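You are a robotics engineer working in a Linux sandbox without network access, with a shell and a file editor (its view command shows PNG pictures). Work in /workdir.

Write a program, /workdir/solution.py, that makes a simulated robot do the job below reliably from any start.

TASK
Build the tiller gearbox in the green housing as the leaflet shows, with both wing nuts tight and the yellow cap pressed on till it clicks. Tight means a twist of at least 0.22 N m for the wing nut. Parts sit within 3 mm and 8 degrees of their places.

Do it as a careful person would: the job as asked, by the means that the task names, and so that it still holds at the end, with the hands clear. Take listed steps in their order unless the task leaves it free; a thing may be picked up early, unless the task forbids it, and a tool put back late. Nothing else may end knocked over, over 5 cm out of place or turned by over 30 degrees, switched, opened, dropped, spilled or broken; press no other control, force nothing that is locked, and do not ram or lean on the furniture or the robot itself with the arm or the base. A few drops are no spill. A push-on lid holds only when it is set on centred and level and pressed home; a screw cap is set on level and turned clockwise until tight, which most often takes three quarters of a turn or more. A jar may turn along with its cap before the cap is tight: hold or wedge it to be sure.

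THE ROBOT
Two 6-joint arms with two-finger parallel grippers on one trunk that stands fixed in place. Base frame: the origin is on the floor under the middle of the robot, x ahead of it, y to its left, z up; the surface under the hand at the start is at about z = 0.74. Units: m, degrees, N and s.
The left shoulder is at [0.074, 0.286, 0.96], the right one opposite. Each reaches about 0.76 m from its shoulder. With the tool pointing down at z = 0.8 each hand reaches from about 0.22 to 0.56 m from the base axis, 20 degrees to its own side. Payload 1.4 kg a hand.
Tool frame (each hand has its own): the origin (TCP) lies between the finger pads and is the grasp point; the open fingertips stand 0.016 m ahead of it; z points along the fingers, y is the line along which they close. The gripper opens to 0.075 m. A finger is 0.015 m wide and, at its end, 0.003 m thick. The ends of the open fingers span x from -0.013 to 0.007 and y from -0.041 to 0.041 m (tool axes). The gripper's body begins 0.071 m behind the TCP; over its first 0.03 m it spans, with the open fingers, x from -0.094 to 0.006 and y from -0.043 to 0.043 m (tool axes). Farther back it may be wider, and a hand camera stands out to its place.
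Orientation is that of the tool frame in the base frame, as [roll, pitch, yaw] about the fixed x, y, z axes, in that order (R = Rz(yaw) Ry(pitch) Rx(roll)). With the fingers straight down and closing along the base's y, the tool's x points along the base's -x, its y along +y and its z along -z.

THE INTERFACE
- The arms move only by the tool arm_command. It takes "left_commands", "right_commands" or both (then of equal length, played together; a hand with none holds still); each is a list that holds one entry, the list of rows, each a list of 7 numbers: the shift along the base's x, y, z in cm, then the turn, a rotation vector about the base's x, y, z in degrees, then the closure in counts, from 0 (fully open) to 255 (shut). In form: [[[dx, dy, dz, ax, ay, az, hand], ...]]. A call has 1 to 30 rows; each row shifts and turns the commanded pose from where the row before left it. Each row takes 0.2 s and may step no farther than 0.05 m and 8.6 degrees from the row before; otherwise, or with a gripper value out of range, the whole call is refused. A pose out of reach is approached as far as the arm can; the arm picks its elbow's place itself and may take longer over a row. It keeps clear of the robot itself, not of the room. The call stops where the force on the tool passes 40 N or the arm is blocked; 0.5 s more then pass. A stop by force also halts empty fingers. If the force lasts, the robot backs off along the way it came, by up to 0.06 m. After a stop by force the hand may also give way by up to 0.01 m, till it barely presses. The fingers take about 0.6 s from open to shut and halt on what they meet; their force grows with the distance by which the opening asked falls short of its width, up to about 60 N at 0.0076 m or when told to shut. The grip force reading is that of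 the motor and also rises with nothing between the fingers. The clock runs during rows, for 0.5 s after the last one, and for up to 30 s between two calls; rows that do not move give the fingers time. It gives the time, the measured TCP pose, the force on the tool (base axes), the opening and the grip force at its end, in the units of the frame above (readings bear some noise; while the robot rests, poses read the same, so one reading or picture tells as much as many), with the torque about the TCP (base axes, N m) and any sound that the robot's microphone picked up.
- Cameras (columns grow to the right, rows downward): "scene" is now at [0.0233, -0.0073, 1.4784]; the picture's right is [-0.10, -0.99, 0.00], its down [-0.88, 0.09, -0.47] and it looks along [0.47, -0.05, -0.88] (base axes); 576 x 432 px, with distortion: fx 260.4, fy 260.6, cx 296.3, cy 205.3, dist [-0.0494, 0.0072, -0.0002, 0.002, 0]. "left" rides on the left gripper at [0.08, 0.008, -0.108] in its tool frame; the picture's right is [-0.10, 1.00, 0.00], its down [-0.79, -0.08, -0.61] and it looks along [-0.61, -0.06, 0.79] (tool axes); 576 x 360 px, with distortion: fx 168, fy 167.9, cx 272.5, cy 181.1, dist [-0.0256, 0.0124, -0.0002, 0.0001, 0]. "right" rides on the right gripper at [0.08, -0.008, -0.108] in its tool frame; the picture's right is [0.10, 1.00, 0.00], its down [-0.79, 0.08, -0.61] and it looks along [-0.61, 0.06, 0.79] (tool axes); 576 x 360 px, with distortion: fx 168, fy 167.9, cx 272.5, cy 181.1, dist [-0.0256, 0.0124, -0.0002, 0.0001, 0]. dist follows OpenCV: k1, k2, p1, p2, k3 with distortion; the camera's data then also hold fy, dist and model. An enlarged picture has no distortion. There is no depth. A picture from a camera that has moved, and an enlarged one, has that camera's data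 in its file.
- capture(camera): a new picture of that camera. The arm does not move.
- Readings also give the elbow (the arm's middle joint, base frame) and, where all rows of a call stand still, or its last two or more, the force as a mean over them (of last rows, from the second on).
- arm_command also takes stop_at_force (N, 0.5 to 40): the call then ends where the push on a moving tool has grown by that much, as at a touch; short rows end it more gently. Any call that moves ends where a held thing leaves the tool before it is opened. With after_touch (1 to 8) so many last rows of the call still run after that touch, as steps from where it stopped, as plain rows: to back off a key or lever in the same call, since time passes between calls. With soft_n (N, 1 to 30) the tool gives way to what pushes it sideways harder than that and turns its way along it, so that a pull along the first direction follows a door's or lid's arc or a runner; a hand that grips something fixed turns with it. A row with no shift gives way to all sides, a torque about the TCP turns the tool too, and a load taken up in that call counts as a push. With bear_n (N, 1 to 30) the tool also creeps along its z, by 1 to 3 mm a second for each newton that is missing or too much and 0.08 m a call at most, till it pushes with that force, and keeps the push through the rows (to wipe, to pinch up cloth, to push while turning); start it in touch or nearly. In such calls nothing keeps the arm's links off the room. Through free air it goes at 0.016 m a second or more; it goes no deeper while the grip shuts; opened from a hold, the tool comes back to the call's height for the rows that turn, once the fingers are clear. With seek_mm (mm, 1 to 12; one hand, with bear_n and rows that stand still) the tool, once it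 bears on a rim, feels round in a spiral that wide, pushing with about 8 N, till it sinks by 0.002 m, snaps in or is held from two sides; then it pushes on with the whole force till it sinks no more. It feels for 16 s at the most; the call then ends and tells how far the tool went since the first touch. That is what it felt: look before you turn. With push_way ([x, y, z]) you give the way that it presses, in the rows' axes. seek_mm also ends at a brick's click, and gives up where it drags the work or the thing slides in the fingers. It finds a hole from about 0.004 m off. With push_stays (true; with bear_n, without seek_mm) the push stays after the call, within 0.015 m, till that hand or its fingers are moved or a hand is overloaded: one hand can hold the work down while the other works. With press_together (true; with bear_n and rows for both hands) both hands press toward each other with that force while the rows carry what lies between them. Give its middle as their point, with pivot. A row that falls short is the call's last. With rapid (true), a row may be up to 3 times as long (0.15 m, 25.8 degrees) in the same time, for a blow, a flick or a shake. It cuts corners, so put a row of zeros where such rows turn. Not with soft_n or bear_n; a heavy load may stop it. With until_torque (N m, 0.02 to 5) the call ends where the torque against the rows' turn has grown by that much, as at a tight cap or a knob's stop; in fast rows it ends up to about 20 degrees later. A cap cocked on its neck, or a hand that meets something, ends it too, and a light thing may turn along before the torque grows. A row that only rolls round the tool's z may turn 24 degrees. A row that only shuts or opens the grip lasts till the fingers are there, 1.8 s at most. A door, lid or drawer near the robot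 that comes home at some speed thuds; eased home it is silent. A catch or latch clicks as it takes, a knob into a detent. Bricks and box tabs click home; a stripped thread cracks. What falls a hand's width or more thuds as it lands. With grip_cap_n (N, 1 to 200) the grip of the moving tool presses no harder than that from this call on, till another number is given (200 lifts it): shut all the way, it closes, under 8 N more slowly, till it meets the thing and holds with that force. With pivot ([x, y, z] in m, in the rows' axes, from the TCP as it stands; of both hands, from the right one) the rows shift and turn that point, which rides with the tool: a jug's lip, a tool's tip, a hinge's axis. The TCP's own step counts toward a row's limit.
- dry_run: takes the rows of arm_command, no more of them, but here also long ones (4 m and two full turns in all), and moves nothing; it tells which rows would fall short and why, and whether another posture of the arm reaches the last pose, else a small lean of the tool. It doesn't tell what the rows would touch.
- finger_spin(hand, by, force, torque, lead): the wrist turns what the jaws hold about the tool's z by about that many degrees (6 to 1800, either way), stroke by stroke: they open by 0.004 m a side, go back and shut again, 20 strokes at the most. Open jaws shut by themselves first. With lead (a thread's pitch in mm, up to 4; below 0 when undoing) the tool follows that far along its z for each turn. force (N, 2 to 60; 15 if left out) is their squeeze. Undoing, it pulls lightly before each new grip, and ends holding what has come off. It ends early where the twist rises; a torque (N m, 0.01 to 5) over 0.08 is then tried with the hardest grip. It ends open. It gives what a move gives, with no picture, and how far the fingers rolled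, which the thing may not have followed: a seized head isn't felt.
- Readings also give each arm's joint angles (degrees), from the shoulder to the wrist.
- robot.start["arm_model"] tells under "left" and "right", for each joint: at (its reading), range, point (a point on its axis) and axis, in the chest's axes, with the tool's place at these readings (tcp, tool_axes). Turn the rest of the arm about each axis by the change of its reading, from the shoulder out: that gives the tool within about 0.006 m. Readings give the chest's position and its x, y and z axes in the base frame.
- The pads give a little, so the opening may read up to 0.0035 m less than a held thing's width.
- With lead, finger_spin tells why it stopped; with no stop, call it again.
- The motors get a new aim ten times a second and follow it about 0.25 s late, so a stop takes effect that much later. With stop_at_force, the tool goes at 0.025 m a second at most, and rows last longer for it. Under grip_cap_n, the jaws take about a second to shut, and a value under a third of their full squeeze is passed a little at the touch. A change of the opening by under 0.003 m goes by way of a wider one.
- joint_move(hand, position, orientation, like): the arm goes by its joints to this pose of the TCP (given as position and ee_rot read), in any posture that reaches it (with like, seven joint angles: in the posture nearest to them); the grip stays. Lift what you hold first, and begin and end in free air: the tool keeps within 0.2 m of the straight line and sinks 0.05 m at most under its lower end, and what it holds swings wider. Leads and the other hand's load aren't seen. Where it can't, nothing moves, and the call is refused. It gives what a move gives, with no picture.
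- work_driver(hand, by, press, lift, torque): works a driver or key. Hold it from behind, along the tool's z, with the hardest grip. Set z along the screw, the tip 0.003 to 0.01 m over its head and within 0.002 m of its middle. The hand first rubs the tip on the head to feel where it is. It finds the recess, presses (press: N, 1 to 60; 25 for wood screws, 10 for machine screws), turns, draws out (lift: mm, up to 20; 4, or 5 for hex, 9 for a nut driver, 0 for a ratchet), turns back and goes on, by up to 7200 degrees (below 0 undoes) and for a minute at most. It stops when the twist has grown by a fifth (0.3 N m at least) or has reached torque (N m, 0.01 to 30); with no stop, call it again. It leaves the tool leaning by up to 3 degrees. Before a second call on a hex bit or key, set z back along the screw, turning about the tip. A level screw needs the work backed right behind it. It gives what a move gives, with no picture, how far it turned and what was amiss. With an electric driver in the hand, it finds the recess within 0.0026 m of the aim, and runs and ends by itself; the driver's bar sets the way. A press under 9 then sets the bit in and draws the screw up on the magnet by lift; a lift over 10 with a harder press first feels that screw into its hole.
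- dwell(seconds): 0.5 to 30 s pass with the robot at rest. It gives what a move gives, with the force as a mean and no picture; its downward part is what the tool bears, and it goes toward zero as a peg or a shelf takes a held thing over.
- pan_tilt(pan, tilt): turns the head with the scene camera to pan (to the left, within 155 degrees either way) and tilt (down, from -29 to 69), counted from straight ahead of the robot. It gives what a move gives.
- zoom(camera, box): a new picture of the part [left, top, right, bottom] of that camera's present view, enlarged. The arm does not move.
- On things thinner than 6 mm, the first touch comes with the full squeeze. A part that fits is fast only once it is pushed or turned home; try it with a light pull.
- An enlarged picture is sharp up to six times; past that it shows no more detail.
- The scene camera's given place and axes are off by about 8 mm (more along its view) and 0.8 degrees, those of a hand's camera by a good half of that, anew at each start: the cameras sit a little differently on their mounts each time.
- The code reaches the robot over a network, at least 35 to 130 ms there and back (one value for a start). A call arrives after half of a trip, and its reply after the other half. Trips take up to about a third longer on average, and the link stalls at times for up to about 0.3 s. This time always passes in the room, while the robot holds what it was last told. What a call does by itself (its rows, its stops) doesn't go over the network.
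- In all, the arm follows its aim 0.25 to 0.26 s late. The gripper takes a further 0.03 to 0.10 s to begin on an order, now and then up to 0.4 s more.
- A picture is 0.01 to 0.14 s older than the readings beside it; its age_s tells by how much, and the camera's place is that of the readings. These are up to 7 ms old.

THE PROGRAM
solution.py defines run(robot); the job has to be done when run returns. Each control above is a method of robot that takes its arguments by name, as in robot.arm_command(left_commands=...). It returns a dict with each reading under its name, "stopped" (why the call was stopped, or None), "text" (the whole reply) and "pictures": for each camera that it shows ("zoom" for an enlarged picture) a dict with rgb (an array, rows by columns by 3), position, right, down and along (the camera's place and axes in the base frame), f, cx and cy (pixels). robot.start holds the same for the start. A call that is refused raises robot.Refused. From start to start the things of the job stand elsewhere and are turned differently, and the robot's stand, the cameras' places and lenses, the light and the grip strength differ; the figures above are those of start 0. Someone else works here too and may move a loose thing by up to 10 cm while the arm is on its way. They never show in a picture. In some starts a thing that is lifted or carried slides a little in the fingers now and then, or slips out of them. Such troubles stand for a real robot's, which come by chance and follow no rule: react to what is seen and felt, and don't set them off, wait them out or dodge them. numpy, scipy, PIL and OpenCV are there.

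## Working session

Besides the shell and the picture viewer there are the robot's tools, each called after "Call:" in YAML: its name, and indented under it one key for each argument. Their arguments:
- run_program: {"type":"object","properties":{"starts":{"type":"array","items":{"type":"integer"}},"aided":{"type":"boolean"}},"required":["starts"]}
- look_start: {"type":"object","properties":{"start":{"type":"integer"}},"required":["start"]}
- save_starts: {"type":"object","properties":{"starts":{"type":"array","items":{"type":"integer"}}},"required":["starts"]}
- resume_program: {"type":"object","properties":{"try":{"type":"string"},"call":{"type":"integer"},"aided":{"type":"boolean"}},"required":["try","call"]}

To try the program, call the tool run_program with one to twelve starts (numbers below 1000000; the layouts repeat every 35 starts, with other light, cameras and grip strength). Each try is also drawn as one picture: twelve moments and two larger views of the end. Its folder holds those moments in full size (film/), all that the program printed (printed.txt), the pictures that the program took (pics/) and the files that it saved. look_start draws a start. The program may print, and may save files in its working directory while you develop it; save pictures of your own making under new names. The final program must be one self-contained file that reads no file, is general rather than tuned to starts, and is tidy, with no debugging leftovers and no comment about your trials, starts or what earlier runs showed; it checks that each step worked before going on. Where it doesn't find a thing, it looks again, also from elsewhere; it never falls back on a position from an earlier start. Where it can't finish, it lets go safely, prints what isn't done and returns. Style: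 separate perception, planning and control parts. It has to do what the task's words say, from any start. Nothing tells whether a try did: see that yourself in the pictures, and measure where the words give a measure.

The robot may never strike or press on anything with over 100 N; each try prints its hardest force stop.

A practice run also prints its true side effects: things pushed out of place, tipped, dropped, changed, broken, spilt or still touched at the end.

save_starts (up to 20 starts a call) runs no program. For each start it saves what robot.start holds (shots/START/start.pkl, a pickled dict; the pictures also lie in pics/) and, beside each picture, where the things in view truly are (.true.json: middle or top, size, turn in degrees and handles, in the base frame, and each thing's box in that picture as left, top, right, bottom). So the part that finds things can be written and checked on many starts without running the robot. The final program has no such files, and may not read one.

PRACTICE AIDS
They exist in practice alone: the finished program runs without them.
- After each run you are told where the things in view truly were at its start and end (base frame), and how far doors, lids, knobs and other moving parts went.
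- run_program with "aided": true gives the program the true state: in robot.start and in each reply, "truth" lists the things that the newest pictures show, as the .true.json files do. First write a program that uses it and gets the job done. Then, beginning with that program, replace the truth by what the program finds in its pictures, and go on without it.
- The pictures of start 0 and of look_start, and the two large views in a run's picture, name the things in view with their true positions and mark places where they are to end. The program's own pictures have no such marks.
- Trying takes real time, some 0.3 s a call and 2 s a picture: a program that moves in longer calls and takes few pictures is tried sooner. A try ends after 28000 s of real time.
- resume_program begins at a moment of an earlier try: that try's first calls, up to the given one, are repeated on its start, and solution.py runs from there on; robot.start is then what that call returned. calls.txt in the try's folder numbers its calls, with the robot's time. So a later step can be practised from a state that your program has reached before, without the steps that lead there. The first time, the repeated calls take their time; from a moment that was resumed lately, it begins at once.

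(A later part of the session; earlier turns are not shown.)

```bash
cd /workdir; cat src/j_job.py; cat src/i_handling.py
```

```text
# ======================================================================================
# The job
# ======================================================================================

class Job:
    """Fills the seats in the leaflet's order, and starts afresh from a look round when a step goes wrong."""

    def __init__(self, robot):
        arms = [Arm(robot, side) for side in ("left", "right")]
        for arm in arms:
            arm.swing_home()
            arm.calibrate()
        head = Head(robot)
        self.survey = Survey(head)
        self.bench = self.survey.bench
        self.planner = Planner(self.bench, arms)
        self.hands = {arm: Hand(arm, head, self.bench, self.planner) for arm in arms}

    def hand_of(self, arm):
        """A hand that is ready for work, with the other one out of its way."""
        for other in self.hands.values():
            if other.arm is not arm:
                other.park()
        if not self.hands[arm].aligned:
            self.hands[arm].align()
        return self.hands[arm]

    def take_stock(self, thorough):
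        """Find all loose parts, from close by where the scene camera does not show them."""
        bench = self.bench
        for hand in self.hands.values():
            hand.park()
        doubtful, spots = self.survey.look_round()
        LOG("stock", *["%s %.2f %s t%.0f;" % (p.kind.name, p.score, p.middle, p.tilt) for p in bench.loose])
        for point in bench.hiding_places([part.middle for part in doubtful if bench.missing(part.kind)], spots, thorough):
            if not any(bench.missing(kind) for kind in SMALL_KINDS):
                break
            lookout = self.planner.lookout(point)
            if lookout:
                doubtful = self.hand_of(lookout[0]).scan(lookout[1], point, doubtful)
                LOG("scanned", point, [kind.name for kind in SMALL_KINDS if bench.missing(kind)])
        for part in sorted(doubtful, key=lambda part: -part.weight):
            bench.add(part, 0.65)

    def step(self, seat):
        """Move one part toward filling a seat. A strained plan is dropped if it was made before its arm's errors were known."""
        plan = self.planner.next_move(seat)
        if not plan:
            for part in [part for part in self.bench.loose if part.kind is seat.kind]:
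                self.bench.forget(part)
            raise Trouble("no hand can take a " + seat.kind.name + " to its place")
        LOG("PLAN", seat.name, plan.arm.side, "cost %.1f" % plan.cost, plan.part.kind.name, plan.part.middle, "lean %.0f" % angle_between((plan.part.T @ plan.grip)[:3, 2], -UP), "" if plan.seat else plan.goal[:3, 3])
        well_founded, hand = self.hands[plan.arm].aligned or plan.cost < 2, self.hand_of(plan.arm)
        try:
            if well_founded and hand.pick(plan):
                hand.insert(plan) if plan.seat else hand.put_down(plan.goal)
        except Lost:
            self.bench.forget(plan.part)
            raise

    def free_hands(self):
        """Get both hands clear and empty."""
        for hand in self.hands.values():
            for _ in range(3):
                try:
                    hand.withdraw()
                    if hand.part:
                        hand.put_down(self.planner.resting_place(hand.arm, hand.part, hand.held, hand.source))
                    hand.park()
                    break
                except Trouble as trouble:
                    print(f"While getting clear: {trouble}.")

    def fill(self, seat):
        """Work at a seat till its part is in place, or till too much has gone wrong; tells whether it is filled."""
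        troubles, stale = 0, False
        for _ in range(20):
            self.planner.whim = 2.0 * min(troubles, 3)
            try:
                if stale or not any(part.kind is seat.kind for part in self.bench.loose):
                    self.take_stock(thorough=troubles > 1)
                stale = False
                self.step(seat)
            except Trouble as trouble:
                print(f"At the {seat.name}: {trouble}.")
                LOG("TROUBLE", seat.name, trouble)
                troubles, stale = troubles + 1, True
                self.free_hands()
            if self.bench.filled(seat) or troubles > 7:
                break
        return self.bench.filled(seat)


def run(robot):
    left = list(SEATS)
    try:
        job = Job(robot)
        while left and job.fill(left[0]):
            left.pop(0)
        job.free_hands()
    except Trouble as trouble:
        print("Giving up:", trouble)
    print("Not done: " + ", ".join(seat.name for seat in left) if left else "The gearbox is built.")


# ======================================================================================
# Control: handling one part
# ======================================================================================

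# Where to try a part that is held up: mm aside, the direction from the camera's line of sight, degrees of turn.
TAPS = [(0, 0, 0), (0, 0, 0), (1.5, 0, 0.6), (1.5, 180, -0.6), (3, 0, 0), (3, 180, 0), (1.5, 90, -0.6), (1.5, 270, 0.6),
        (0, 0, 1.2), (0, 0, -1.2), (4.5, 0, 0), (4.5, 180, 0)]


class Hand:
    """An arm at work on the bench, steered by its camera."""

    def __init__(self, arm, head, bench, planner):
        self.arm, self.head, self.bench, self.planner = arm, head, bench, planner
        self.part = self.held = self.hold = self.source = None
        self.aligned, self.depth_doubt = False, 0.0

    # ---------------------------------------------------------------- looking

    def fix(self, around=None):
        """Look at the housing and take from it where the tool truly is."""
        arm, housing = self.arm, self.bench.housing
        wide = not self.aligned or self.part and self.part.kind in LARGE_KINDS
        view = arm.look(housing.middle if around is None else around, 0.2 if wide else 0.125)
        view.blockers += [(part.shape, part.T) for part in self.bench.loose if part is not self.part]
        view.blockers += [(self.part.shape, arm.T @ self.held)] if self.part else []
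        shape, sigma = self.bench.assembly(), freedom(20, 8)
        fit = refine([view], shape, housing.T, sigma, (8, 5, 3, 2)) if self.aligned else Fit(housing.T)
        if fit.score < 0.55:
            guesses = [raised(turned_about(housing.T, housing.middle, turn(UP, a)), z)
                       for a in (-5, -2.5, 0, 2.5, 5) for z in (-0.02, 0, 0.02)]
            rough = locate(view, shape, guesses, 0.06, sigma, keep=5)
            fit = max(fit, refine([view], shape, rough.T, sigma, (10, 6, 4, 3, 2)), key=lambda f: f.score)
        LOG("fix", "%.2f" % fit.score, fit.count, (difference(fit.T, housing.T) * [1e3, 1e3, 1e3, 57, 57, 57]).round(1), (np.sqrt(np.diag(fit.doubt)) * [1e3, 1e3, 1e3, 57, 57, 57]).round(2))
        if fit.score < 0.4:
            raise Trouble("the hand's camera does not find the housing")
        arm.reconcile(housing.T, fit.T, shape.middle, fit.doubt)
        self.aligned = True
        view.pose, view.blockers = arm.T @ arm.mount, [(Gripper(arm.opening), arm.T)]
        return view

    def sight(self, part, within):
        """Look for a loose part near its known pose, and bring that pose and the arm's into agreement."""
        kind, lean = part.kind, 1.5 if min(part.tilt, 180 - part.tilt) < 6 else 8
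        view = self.bench.furnish(self.arm.look(part.middle, max(part.shape.reach + within, 0.03) * 1.5), [part])
        fit = follow_part(view.for_parts() if kind in SMALL_KINDS else view, kind, part.T, within, freedom(8, (lean, lean, 10)))
        seen = kind.alike(fit.T, part.T)
        LOG("find", kind.name, "%.2f" % fit.score, fit.count, (difference(seen, part.T) * [1e3, 1e3, 1e3, 57, 57, 57]).round(1))
        if fit.score < 0.58 * kind.sure:
            raise Lost("the " + kind.name + " is not where it was seen")
        doubt = freedom((3, 3, 1.5), (2 * lean, 2 * lean, 30))
        if np.linalg.norm(seen[:2, 3] - part.T[:2, 3]) > 0.014 or angle_between(seen[:3, 2], part.T[:3, 2]) > 9:
            doubt *= [10, 10, 3, 10, 10, 10]
        part.T = self.arm.reconcile(part.T, seen, part.shape.middle, np.diag(doubt ** 2), depth_blur(view, kind, seen))

    def witness(self):
        """Let the scene camera tell where a large held part is, since that hides the housing from the hand."""
        arm, housing, shape, T = self.arm, self.bench.housing, self.part.shape, self.arm.T @ self.held
        view = self.head.look(housing.middle + 0.03 * UP, 0.14)
        view.blockers = [(Gripper(arm.opening), arm.T), (shape, T)]
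        base = refine([view], self.bench.assembly(), housing.T, freedom(0.5, 0.02), (3, 2))
        view.pose = housing.T @ inv(base.T) @ view.pose
        fit = refine([view], shape, T, freedom(3, 1.5), (10, 6, 4, 3, 2), but=T)
        LOG("witness %.2f %.2f" % (base.score, fit.score), fit.count, (difference(base.T, housing.T)[:3] / MM).round(1), (difference(fit.T, T) * [1e3, 1e3, 1e3, 57, 57, 57]).round(1), (np.sqrt(np.diag(fit.doubt)) * [1e3, 1e3, 1e3, 57, 57, 57]).round(2))
        if fit.score > 0.3:
            arm.reconcile(fit.T, T, shape.middle, fit.doubt + np.diag(freedom(0.2, 0.1) ** 2))

    def inspect(self):
        """Measure how the part sits in the fingers; it may have slid, swung or turned between the pads."""
        arm, part, sigma = self.arm, self.part, freedom((3, 1, 3), (2, 6, 6))
        if arm.opening < self.hold.width - 5 * MM:
            raise Lost("the " + part.kind.name + " has slipped out of the fingers")
        view = arm.look(apply(arm.T @ self.held, part.shape.middle), part.shape.reach * 1.5 + 0.006)
        view.pose, view.blockers = arm.mount, [(Gripper(self.hold.width), np.eye(4))]
        fit = follow_part(view, part.kind, self.held, 0.006, sigma)
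        if fit.score < 0.47:
            step = min(np.degrees(5 * MM / part.shape.reach), 10)
            guesses = [turned_about(self.held, self.hold.pad, turn([0, 1, 0], k * step)) for k in range(-5, 6)]
            guesses += [self.held @ spun(spin) for spin in range(-45, 46, 10) if part.kind is NUT]
            wider = find_part(view, part.kind, guesses, 0.012, sigma, normal=None)
            fit = wider if wider.score > fit.score + 0.03 else fit
        fit.T = part.kind.alike(fit.T, self.held)
        LOG("held", part.kind.name, "%.2f" % fit.score, fit.count, (difference(fit.T, self.held) * [1e3, 1e3, 1e3, 57, 57, 57]).round(1))
        if fit.score > 0.32:
            blur = depth_blur(view, part.kind, fit.T)
            moved = apply(fit.T, part.shape.middle) - apply(self.held, part.shape.middle)
            farther = unit(blur) * (moved @ unit(blur))
            self.depth_doubt += 2 * np.sum((moved - farther) ** 2)
            doubted = blur @ blur / (blur @ blur + self.depth_doubt)
            self.held, self.depth_doubt = shifted(fit.T, -doubted * farther), self.depth_doubt * doubted
            LOG("   farther %.1f doubted %.2f" % (moved @ unit(blur) / MM, doubted))

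    # ---------------------------------------------------------------- moving

    def travel(self, goal, opening=None):
        """Go to a pose by a clear way, with the fingers at an opening if they are empty."""
        arm = self.arm
        path = self.planner.route(arm, goal, max(opening or 0, arm.opening), self.part, self.part and self.held)
        arm.closure = arm.closure if opening is None else closure_for(opening)
        arm.move(path + [goal])

    def align(self):
        """Learn the arm's errors from looks at the housing in several postures."""
        middle, base = self.bench.housing.middle, self.arm.kinematics.base
        for yaw, pitch in ((45, 0), (0, 25), (-45, 10)):
            R = tool_rotation(heading(middle - base) + yaw * np.sign(base[1]), pitch)
            goal = pose(middle + 0.17 * UP + R[:, 0] * [0.03, 0.03, 0] - R[:, 2] * [0.13, 0.13, 0], R)
            self.travel(self.arm.true_pose(self.planner.lifted(self.arm, goal, 0)))
            self.fix()

    def park(self):
        if np.linalg.norm(self.arm.miss(self.arm.home, np.zeros(3))) > 0.04:
            self.travel(self.arm.home)

    def pick(self, transfer):
        """Take a part and lift it clear of what it stood on; returns False if it lies too unlike the plan for that."""
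        arm, part, hold, grip = self.arm, transfer.part, transfer.hold, transfer.grip
        opening = self.planner.opening(part, part.T @ grip, hold)
        self.travel(backed(part.T @ grip, BACK_OFF), opening)
        planned = part.T
        self.sight(part, 0.02)
        shift, angle = gap(part.T, planned)
        if shift > 0.014 or angle > 9:
            return False
        if np.linalg.norm(arm.miss(backed(part.T @ grip, BACK_OFF), hold.pad)) > 7 * MM:
            arm.move([backed(part.T @ grip, BACK_OFF - 0.008)], 0.3)
            self.sight(part, 0.005)
        arm.settle([backed(part.T @ grip, d) for d in (0.022, 0)], hold.pad, 1.3 * MM)
        held = inv(arm.T) @ part.T
        if np.linalg.norm(arm.miss(part.T @ grip, hold.pad)) < 5 * MM:
            arm.follow([0])
        LOG("gripped %.1f of %.1f" % (arm.opening / MM, hold.width / MM))
        if not -4 * MM < arm.opening - hold.width < 2 * MM:
            self.back_off(opening)
            raise Lost("the fingers missed the " + part.kind.name)
        self.part, self.hold, self.source, self.depth_doubt = part, hold, part.T, (2.5 * MM) ** 2
        self.held = shifted(held, [0, -apply(held, hold.at)[1], 0])
        up = raised(arm.T, LIFT)
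        for _ in range(2):
            arm.move([up], 0.2)
            arm.learn(up, 0.6)
            if arm.miss(up, hold.pad)[2] < 6 * MM:
                break
        self.inspect()
        return True

    def back_off(self, opening):
        """Stop pressing, open the fingers and draw them back."""
        arm, here = self.arm, self.arm.T
        arm.sag = np.zeros(6)
        eased = arm.rows_through([here], 0.3)
        arm.follow(eased + [opening] + arm.rows_through([backed(here, BACK_OFF)] * 2, 0.25, eased[-1]))

    def release(self):
        self.part.T, self.part = self.arm.T @ self.held, None
        self.back_off(self.hold.width + 7 * MM)

    def put_down(self, goal):
        """Lower the held part till it is borne, and let go of it."""
        arm, part = self.arm, self.part
        self.travel(raised(goal, LIFT) @ inv(self.held))
        arm.settle([raised(goal, 8 * MM) @ inv(self.held)], self.held[:3, 3], 2 * MM)
        arm.lower(goal @ inv(self.held), self.held[:3, 3], -8 * MM)
        self.release()
        part.T = goal if goal is self.source else come_to_rest(part.kind, part.T)

    def withdraw(self):
        """Get clear of whatever the hand was at, with the part if that is still in the fingers."""
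        arm = self.arm
        if self.part:
            arm.send([0])
            if arm.opening < self.hold.width - 5 * MM:
                self.bench.forget(self.part)
                self.part = None
        if self.part:
            arm.sag = np.zeros(6)
            arm.move([arm.true_pose(self.planner.lifted(arm, arm.T, min(arm.T[2, 3] + 0.05, TABLE_Z + 0.16)))], 0.25)
        elif hand_room(arm.T, arm.opening, self.bench.things) < 0.011:
            self.back_off(min(arm.opening + 7 * MM, 0.06))

    def scan(self, goal, point, doubtful):
        """Look at a place from close by, for doubtful finds and for new ones; returns those that stay in doubt."""
        self.travel(goal, 0.075)
        view = self.arm.look(point, 0.16)
        self.bench.confirm(view, doubtful)
        return doubtful + self.bench.detect([view])

    def meshed(self, seat, goal):
        """The goal with the held gear turned so that its teeth fall between those of the gear before it."""
        if seat.kind not in MESHES:
            return goal
        kind, there, here = MESHES[seat.kind]
        before, line = next(part for part in self.bench.parts if part.kind is kind), self.bench.housing.T
        wanted = 180 + 180 / here + spin_between(before.T, line) * there / here
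        return goal @ spun(wrap(wanted + spin_between(goal, line), 360 / here))

    def bring(self, transfer):
        """Bring the held part over its seat; returns the goal, turned as the part and the hand need it."""
        seat, goal = transfer.seat, transfer.goal
        if not seat.spins:
            goal = self.meshed(seat, goal @ spun(spin_between(goal, goal @ transfer.grip @ self.held)))
        self.travel(raised(goal, seat.travel + 0.011) @ inv(self.held))
        self.measure()
        return self.meshed(seat, goal)

    def measure(self):
        """Find anew where the held part is against the housing."""
        self.inspect()
        self.fix()
        if self.part.kind in LARGE_KINDS:
            self.witness()

    def aside(self, reach, angle):
        """A level shift by some mm, at an angle to the camera's line of sight to the held part."""
        sight = self.arm.T[:3, :3] @ (self.held[:3, 3] - self.arm.mount[:3, 3])
        return turn(UP, heading(sight) + angle) @ [reach * MM, 0, 0]

    def sound(self, seat, left):
        """Where the housing's face bears a small part, correct that part's distance from the camera by the height of it."""
        arm, lower = self.arm, left - seat.travel
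        sight = unit(self.held[:3, 3] - arm.mount[:3, 3])
        slope = -(arm.T[:3, :3] @ sight)[2]
        if seat.kind not in (BUSH, DOWEL) or not -3 * MM < lower < 7 * MM:
            return False
        gain = self.depth_doubt * slope / (self.depth_doubt * slope ** 2 + (0.7 * MM) ** 2)
        self.held, self.depth_doubt = shifted(self.held, gain * lower * sight), self.depth_doubt * (1 - gain * slope)
        LOG("sounded %.1f -> %.1f" % (lower / MM, gain * lower / MM))
        return abs(gain * lower) > 1.2 * MM

    def grope(self, goal, level):
        """Slide the held part in growing rings over the rim that bears it at a level; tells whether it has sunk in."""
        arm, point, tool = self.arm, self.held[:3, 3], goal @ inv(self.held)
        centre = arm.miss(tool, point) * [1, 1, 0] + (level - 6 * MM) * UP
        for radius in (3, 4.5, 6, 7.5):
            ring = [self.aside(radius, angle) for angle in range(0, 420, 24)] + [np.zeros(3)] * 2
            shakes = 0.7 * (-1) ** np.arange(len(ring))
            arm.follow([arm.aim_for(shifted(tool, centre + offset), shake) for offset, shake in zip(ring, shakes)] + [arm.aim_for(shifted(tool, centre))])
            miss = arm.miss(tool, point)
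            LOG("grope", radius, (miss / MM).round(1), arm.force)
            if np.linalg.norm(miss[:2]) > 8 * MM:
                break
            if -miss[2] < level - 2.5 * MM:
                self.held = inv(arm.T) @ shifted(arm.T @ self.held, miss * [1, 1, 0])
                return True
            centre += miss * [0.5, 0.5, 0]
        return False

    def feel_in(self, seat, goal):
        """Lower the held part till it may be let go. Where it is held up, feel for the hole, or lift it and try anew."""
        arm, level, taps = self.arm, seat.travel, 0
        ends = np.array([(-STUD_X, 0, 0), (STUD_X, 0, 0)] if seat.spins else [(0, 0, 0)]) * MM
        on_teeth = 0.014 if seat.kind in MESHES else 0
        for _ in range(12):
            reach, angle, spin = TAPS[taps]
            if level < on_teeth:
                reach, spin = 0, wrap(taps * 0.382, 1) * seat.kind.period
            target = shifted(goal, self.aside(reach, angle)) @ spun(spin)
            if level > seat.travel - 3 * MM:
                arm.settle([raised(target, max(level, seat.travel) + 3.5 * MM) @ inv(self.held)], apply(self.held, ends), 0.9 * MM)
            else:
                arm.place([raised(target, level + (6 if seat.spins else 3.5) * MM) @ inv(self.held)])
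            if level > on_teeth:
                self.measure()
            left = arm.lower(target @ inv(self.held), self.held[:3, 3], 0.8 * MM)
            if left > seat.drop + 2 * MM and self.sound(seat, left):
                continue
            while left > max(seat.drop, on_teeth) and self.grope(target, left):
                left = arm.lower(target @ inv(self.held), self.held[:3, 3], 0.8 * MM)
            if left < seat.drop + 2 * MM and np.linalg.norm(arm.miss(goal @ inv(self.held), self.held[:3, 3])[:2]) < 8 * MM:
                return
            level, taps = left if left > seat.drop else seat.travel, 1 if left < level - 4 * MM else taps + 1
            LOG("held up at %.1f" % (left / MM))
        raise Trouble("the " + seat.name + " does not go in")

    def check(self, part, seat, goal):
        """See whether a part that was let go sits on its seat; if it does not seem to, look from elsewhere."""
        middle, found = apply(goal, part.shape.middle), Fit(part.T, 0.4)
        for look in range(3):
            if look:
                self.travel(self.planner.vantage(self.arm, middle))
            view = self.fix(middle)
            view = self.bench.furnish(self.arm.look(middle, 0.07) if part.shape.reach < 0.03 else view, [part])
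            fit = max((fit_part([view], part.kind, raised(goal, z * MM), freedom((0.7, 0.7, 4), (2, 2, 6)), spans=(6, 4, 3, 2))
                       for z in (0, 4, 8)), key=lambda f: f.score)
            off = difference(fit.T, goal)
            LOG("check %.2f" % fit.score, fit.count, (off * [1e3, 1e3, 1e3, 57, 57, 57]).round(1))
            if fit.score > 0.37 and np.linalg.norm(off[:2]) < 2.5 * MM and off[2] < 2 * MM and angle_between(fit.T[:3, 2], UP) < 6:
                part.T, part.seat = small_wheel(view, fit.T) if part.kind is DOUBLE else fit.T, seat
                return
            found = max(found, fit, key=lambda f: f.score)
        part.T = found.T
        raise Trouble("the " + seat.name + " is not on its seat")

    def press_home(self):
        """Press the held part down ever harder until it clicks."""
        arm, aim = self.arm, self.arm.aim
        for depth in np.arange(8, 57, 8) * MM:
            clicked = "snap" in arm.heard
            arm.follow([raised(aim, -depth)])
            LOG("press", depth / MM, arm.force)
            if clicked:
                return
        raise Trouble("the " + self.part.kind.name + " does not click")

    def insert(self, transfer):
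        """Set the held part on its seat, fasten it if it needs that, and let go of it."""
        part, seat, goal = self.part, transfer.seat, self.bring(transfer)
        if seat.kind is NUT:
            goal = NutTurner(self, goal, transfer.stroke).screw_on(seat, transfer.grip)
        else:
            self.arm.heard = ""
            self.feel_in(seat, goal)
            if seat.kind is CAP:
                self.press_home()
            self.release()
        self.check(part, seat, goal)


class NutTurner:
    """Turns a wing nut down its stud, stroke by stroke. Angles run clockwise from where the hand sets the nut on."""

    REST, LEAD, TORQUE = 7.5 * MM, 1.25 * MM, 0.4

    def __init__(self, hand, goal, stroke):
        self.hand, self.arm, self.nut, self.goal = hand, hand.arm, hand.part, goal
        self.stroke, self.long_end = stroke, 187 if stroke == LONG_STROKE else 97
        self.angle = self.turned = 0.0
        self.snug = False

    @property
    def place(self):
        """The nut's pose on the stud if it had sunk as far as it has, but not turned."""
        return raised(self.goal, max(self.REST - self.LEAD * self.turned / 360, 0))

    @property
    def hub_angle(self):
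        """The hand's angle at which the fingers stand along the wings; a quarter turn from it they face their tips."""
        return (heading(inv(self.hand.held)[:3, 1]) - 90 + self.turned) % 180

    def tool(self, angle, rise=0.0):
        return raised(self.place, rise) @ spun(-angle) @ inv(self.hand.held)

    def swing(self, end, rise, first=(), most=20, **options):
        """After some first steps, swing the hand about the stud by `most` degrees a row; tells whether a twist stopped it."""
        arm = self.arm
        q = arm.solve(np.array([self.tool(angle) for angle in np.linspace(self.angle, end, 13)]))
        travel = np.degrees(np.abs(np.diff(np.nan_to_num(q), axis=0)).sum(0)) / [5, 5, 5, 7, 7, 20]
        angles = np.linspace(self.angle, end, 2 + int(max(*travel, abs(end - self.angle) / most)))
        stopped = arm.send([*first, *(arm.aim_for(self.tool(a, rise)) for a in angles[1:])], rapid=True, **options)["stopped"]
        self.angle = angles.mean() + spin_between(arm.T @ self.hand.held, self.goal @ spun(-angles.mean()))
        LOG("swing to %.0f: %.0f" % (end, self.angle), "turned %.0f" % self.turned, "w %.1f" % (arm.opening / MM), (arm.miss(self.tool(self.angle), self.hand.held[:3, 3]) / MM).round(1), arm.force, arm.torque)
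        if stopped and "torque" not in stopped:
            raise Trouble("the arm was stopped: " + stopped)
        return bool(stopped)

    def twist(self, end, opening, most=20, press=2.5 * MM):
        """Grip the nut and turn it; tells whether the torque stopped the hand, which goes by the first row that turns."""
        start = self.angle
        tight = self.swing(end, -press, [opening], most, until_torque=self.TORQUE)
        self.turned += self.angle - start
        return tight

    def look(self):
        """Correct the count of turns by how the wings stand; returns by how much the nut lagged, None if it is not seen."""
        expected, sigma = self.place @ spun(-self.turned), freedom((3, 3, 1.5), (2, 2, 10))
        view = self.hand.bench.furnish(self.arm.look(apply(expected, NUT.shape.middle), 0.035), [self.nut])
        fit = follow_part(view, NUT, expected, 0.005, sigma)
        if fit.score < 0.47:
            guesses = [expected @ spun(spin) for spin in np.arange(0, 180, 9)]
            fit = max(fit, find_part(view, NUT, guesses, 0.006, sigma, keep=5, normal=None), key=lambda f: f.score)
        lag = wrap(spin_between(expected, fit.T) - 60, 180) + 60
        LOG("   nut %.2f" % fit.score, ((fit.T[:3, 3] - self.goal[:3, 3]) / MM).round(1), "lag %.0f" % lag)
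        if fit.score < 0.33:
            return None
        self.turned -= lag
        self.nut.T = self.place @ spun(-self.turned)
        return lag

    def regrip(self):
        """Let go, and swing the open fingers back to the hub or the wings' tips; returns by how much the nut had lagged."""
        lagged, askew = 0.0, 0
        for _ in range(6):
            self.swing(self.hub_angle % 90 + askew, MM, [self.arm.aim_for(self.tool(self.angle, MM)), NUT_OPENING])
            if np.linalg.norm(self.arm.miss(self.tool(self.angle, MM), self.hand.held[:3, 3])) > 3 * MM:
                self.arm.settle([self.tool(self.angle, MM)], self.hand.held[:3, 3], 2 * MM)
            lag = self.look()
            lagged += lag or 0
            if lag is not None and abs(lag) < 9 and not askew:
                return lagged
            askew = 0 if lag is not None else askew + 10
        raise Lost("the wing nut is not on its stud")

    def start_thread(self, seat):
        """Set the held nut on the stud and give it a first stroke; a light pull tells whether it has caught."""
        arm, hand = self.arm, self.hand
        for reach, angle, _ in TAPS:
            target = shifted(self.goal, hand.aside(reach, angle))
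            arm.settle([raised(target, seat.travel + 3.5 * MM) @ inv(hand.held)], hand.held[:3, 3], 0.9 * MM)
            hand.measure()
            arm.lower(target @ inv(hand.held), hand.held[:3, 3], 2 * MM)
            self.angle = self.turned = 0.0
            cocked = self.twist(self.long_end, 0, 12, 5 * MM)
            low = arm.T[2, 3]
            arm.place([self.tool(self.angle, 0.012)])
            LOG("pull: rose %.1f" % ((arm.T[2, 3] - low) / MM), arm.force)
            if arm.T[2, 3] - low < 6 * MM and not cocked:
                return
            self.swing(0, 0.012)
        raise Trouble("the " + seat.name + " does not catch on its thread")

    def run_down(self):
        """Turn the nut on till it is snug, and then till it withstands a slow stroke with the full squeeze."""
        self.regrip()
        for _ in range(50):
            if not self.snug:
                by_hub = abs(wrap(self.angle - self.hub_angle, 180)) < 45
                self.snug = self.twist(self.long_end, 0) if by_hub else self.twist(97, 0.033)
                self.snug |= self.regrip() > 25
                continue
            stopped = self.twist(min(self.angle + 70, self.stroke), 0, 4)
            gripped = self.arm.opening > 0.012
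            if gripped and stopped:
                return
            self.snug = self.regrip() > 20
            if gripped and self.snug:
                return
        raise Trouble("the wing nut does not go tight")

    def screw_on(self, seat, grip):
        """Returns the nut's pose when it is tight. After a mishap the hand backs off, looks and comes again."""
        hand = self.hand
        self.start_thread(seat)
        hand.part, hand.held = None, inv(grip) @ spun(spin_between(inv(grip), hand.held))
        for tries_left in (2, 1, 0):
            try:
                self.run_down()
                hand.back_off(NUT_OPENING)
                return self.goal @ spun(-self.turned)
            except Trouble as trouble:
                LOG("nut trouble", trouble)
                if not tries_left:
                    raise
            hand.back_off(NUT_OPENING)
            hand.fix()
            self.arm.settle([self.tool(self.angle, rise) for rise in (0.025, MM)], hand.held[:3, 3], 1.5 * MM)
```

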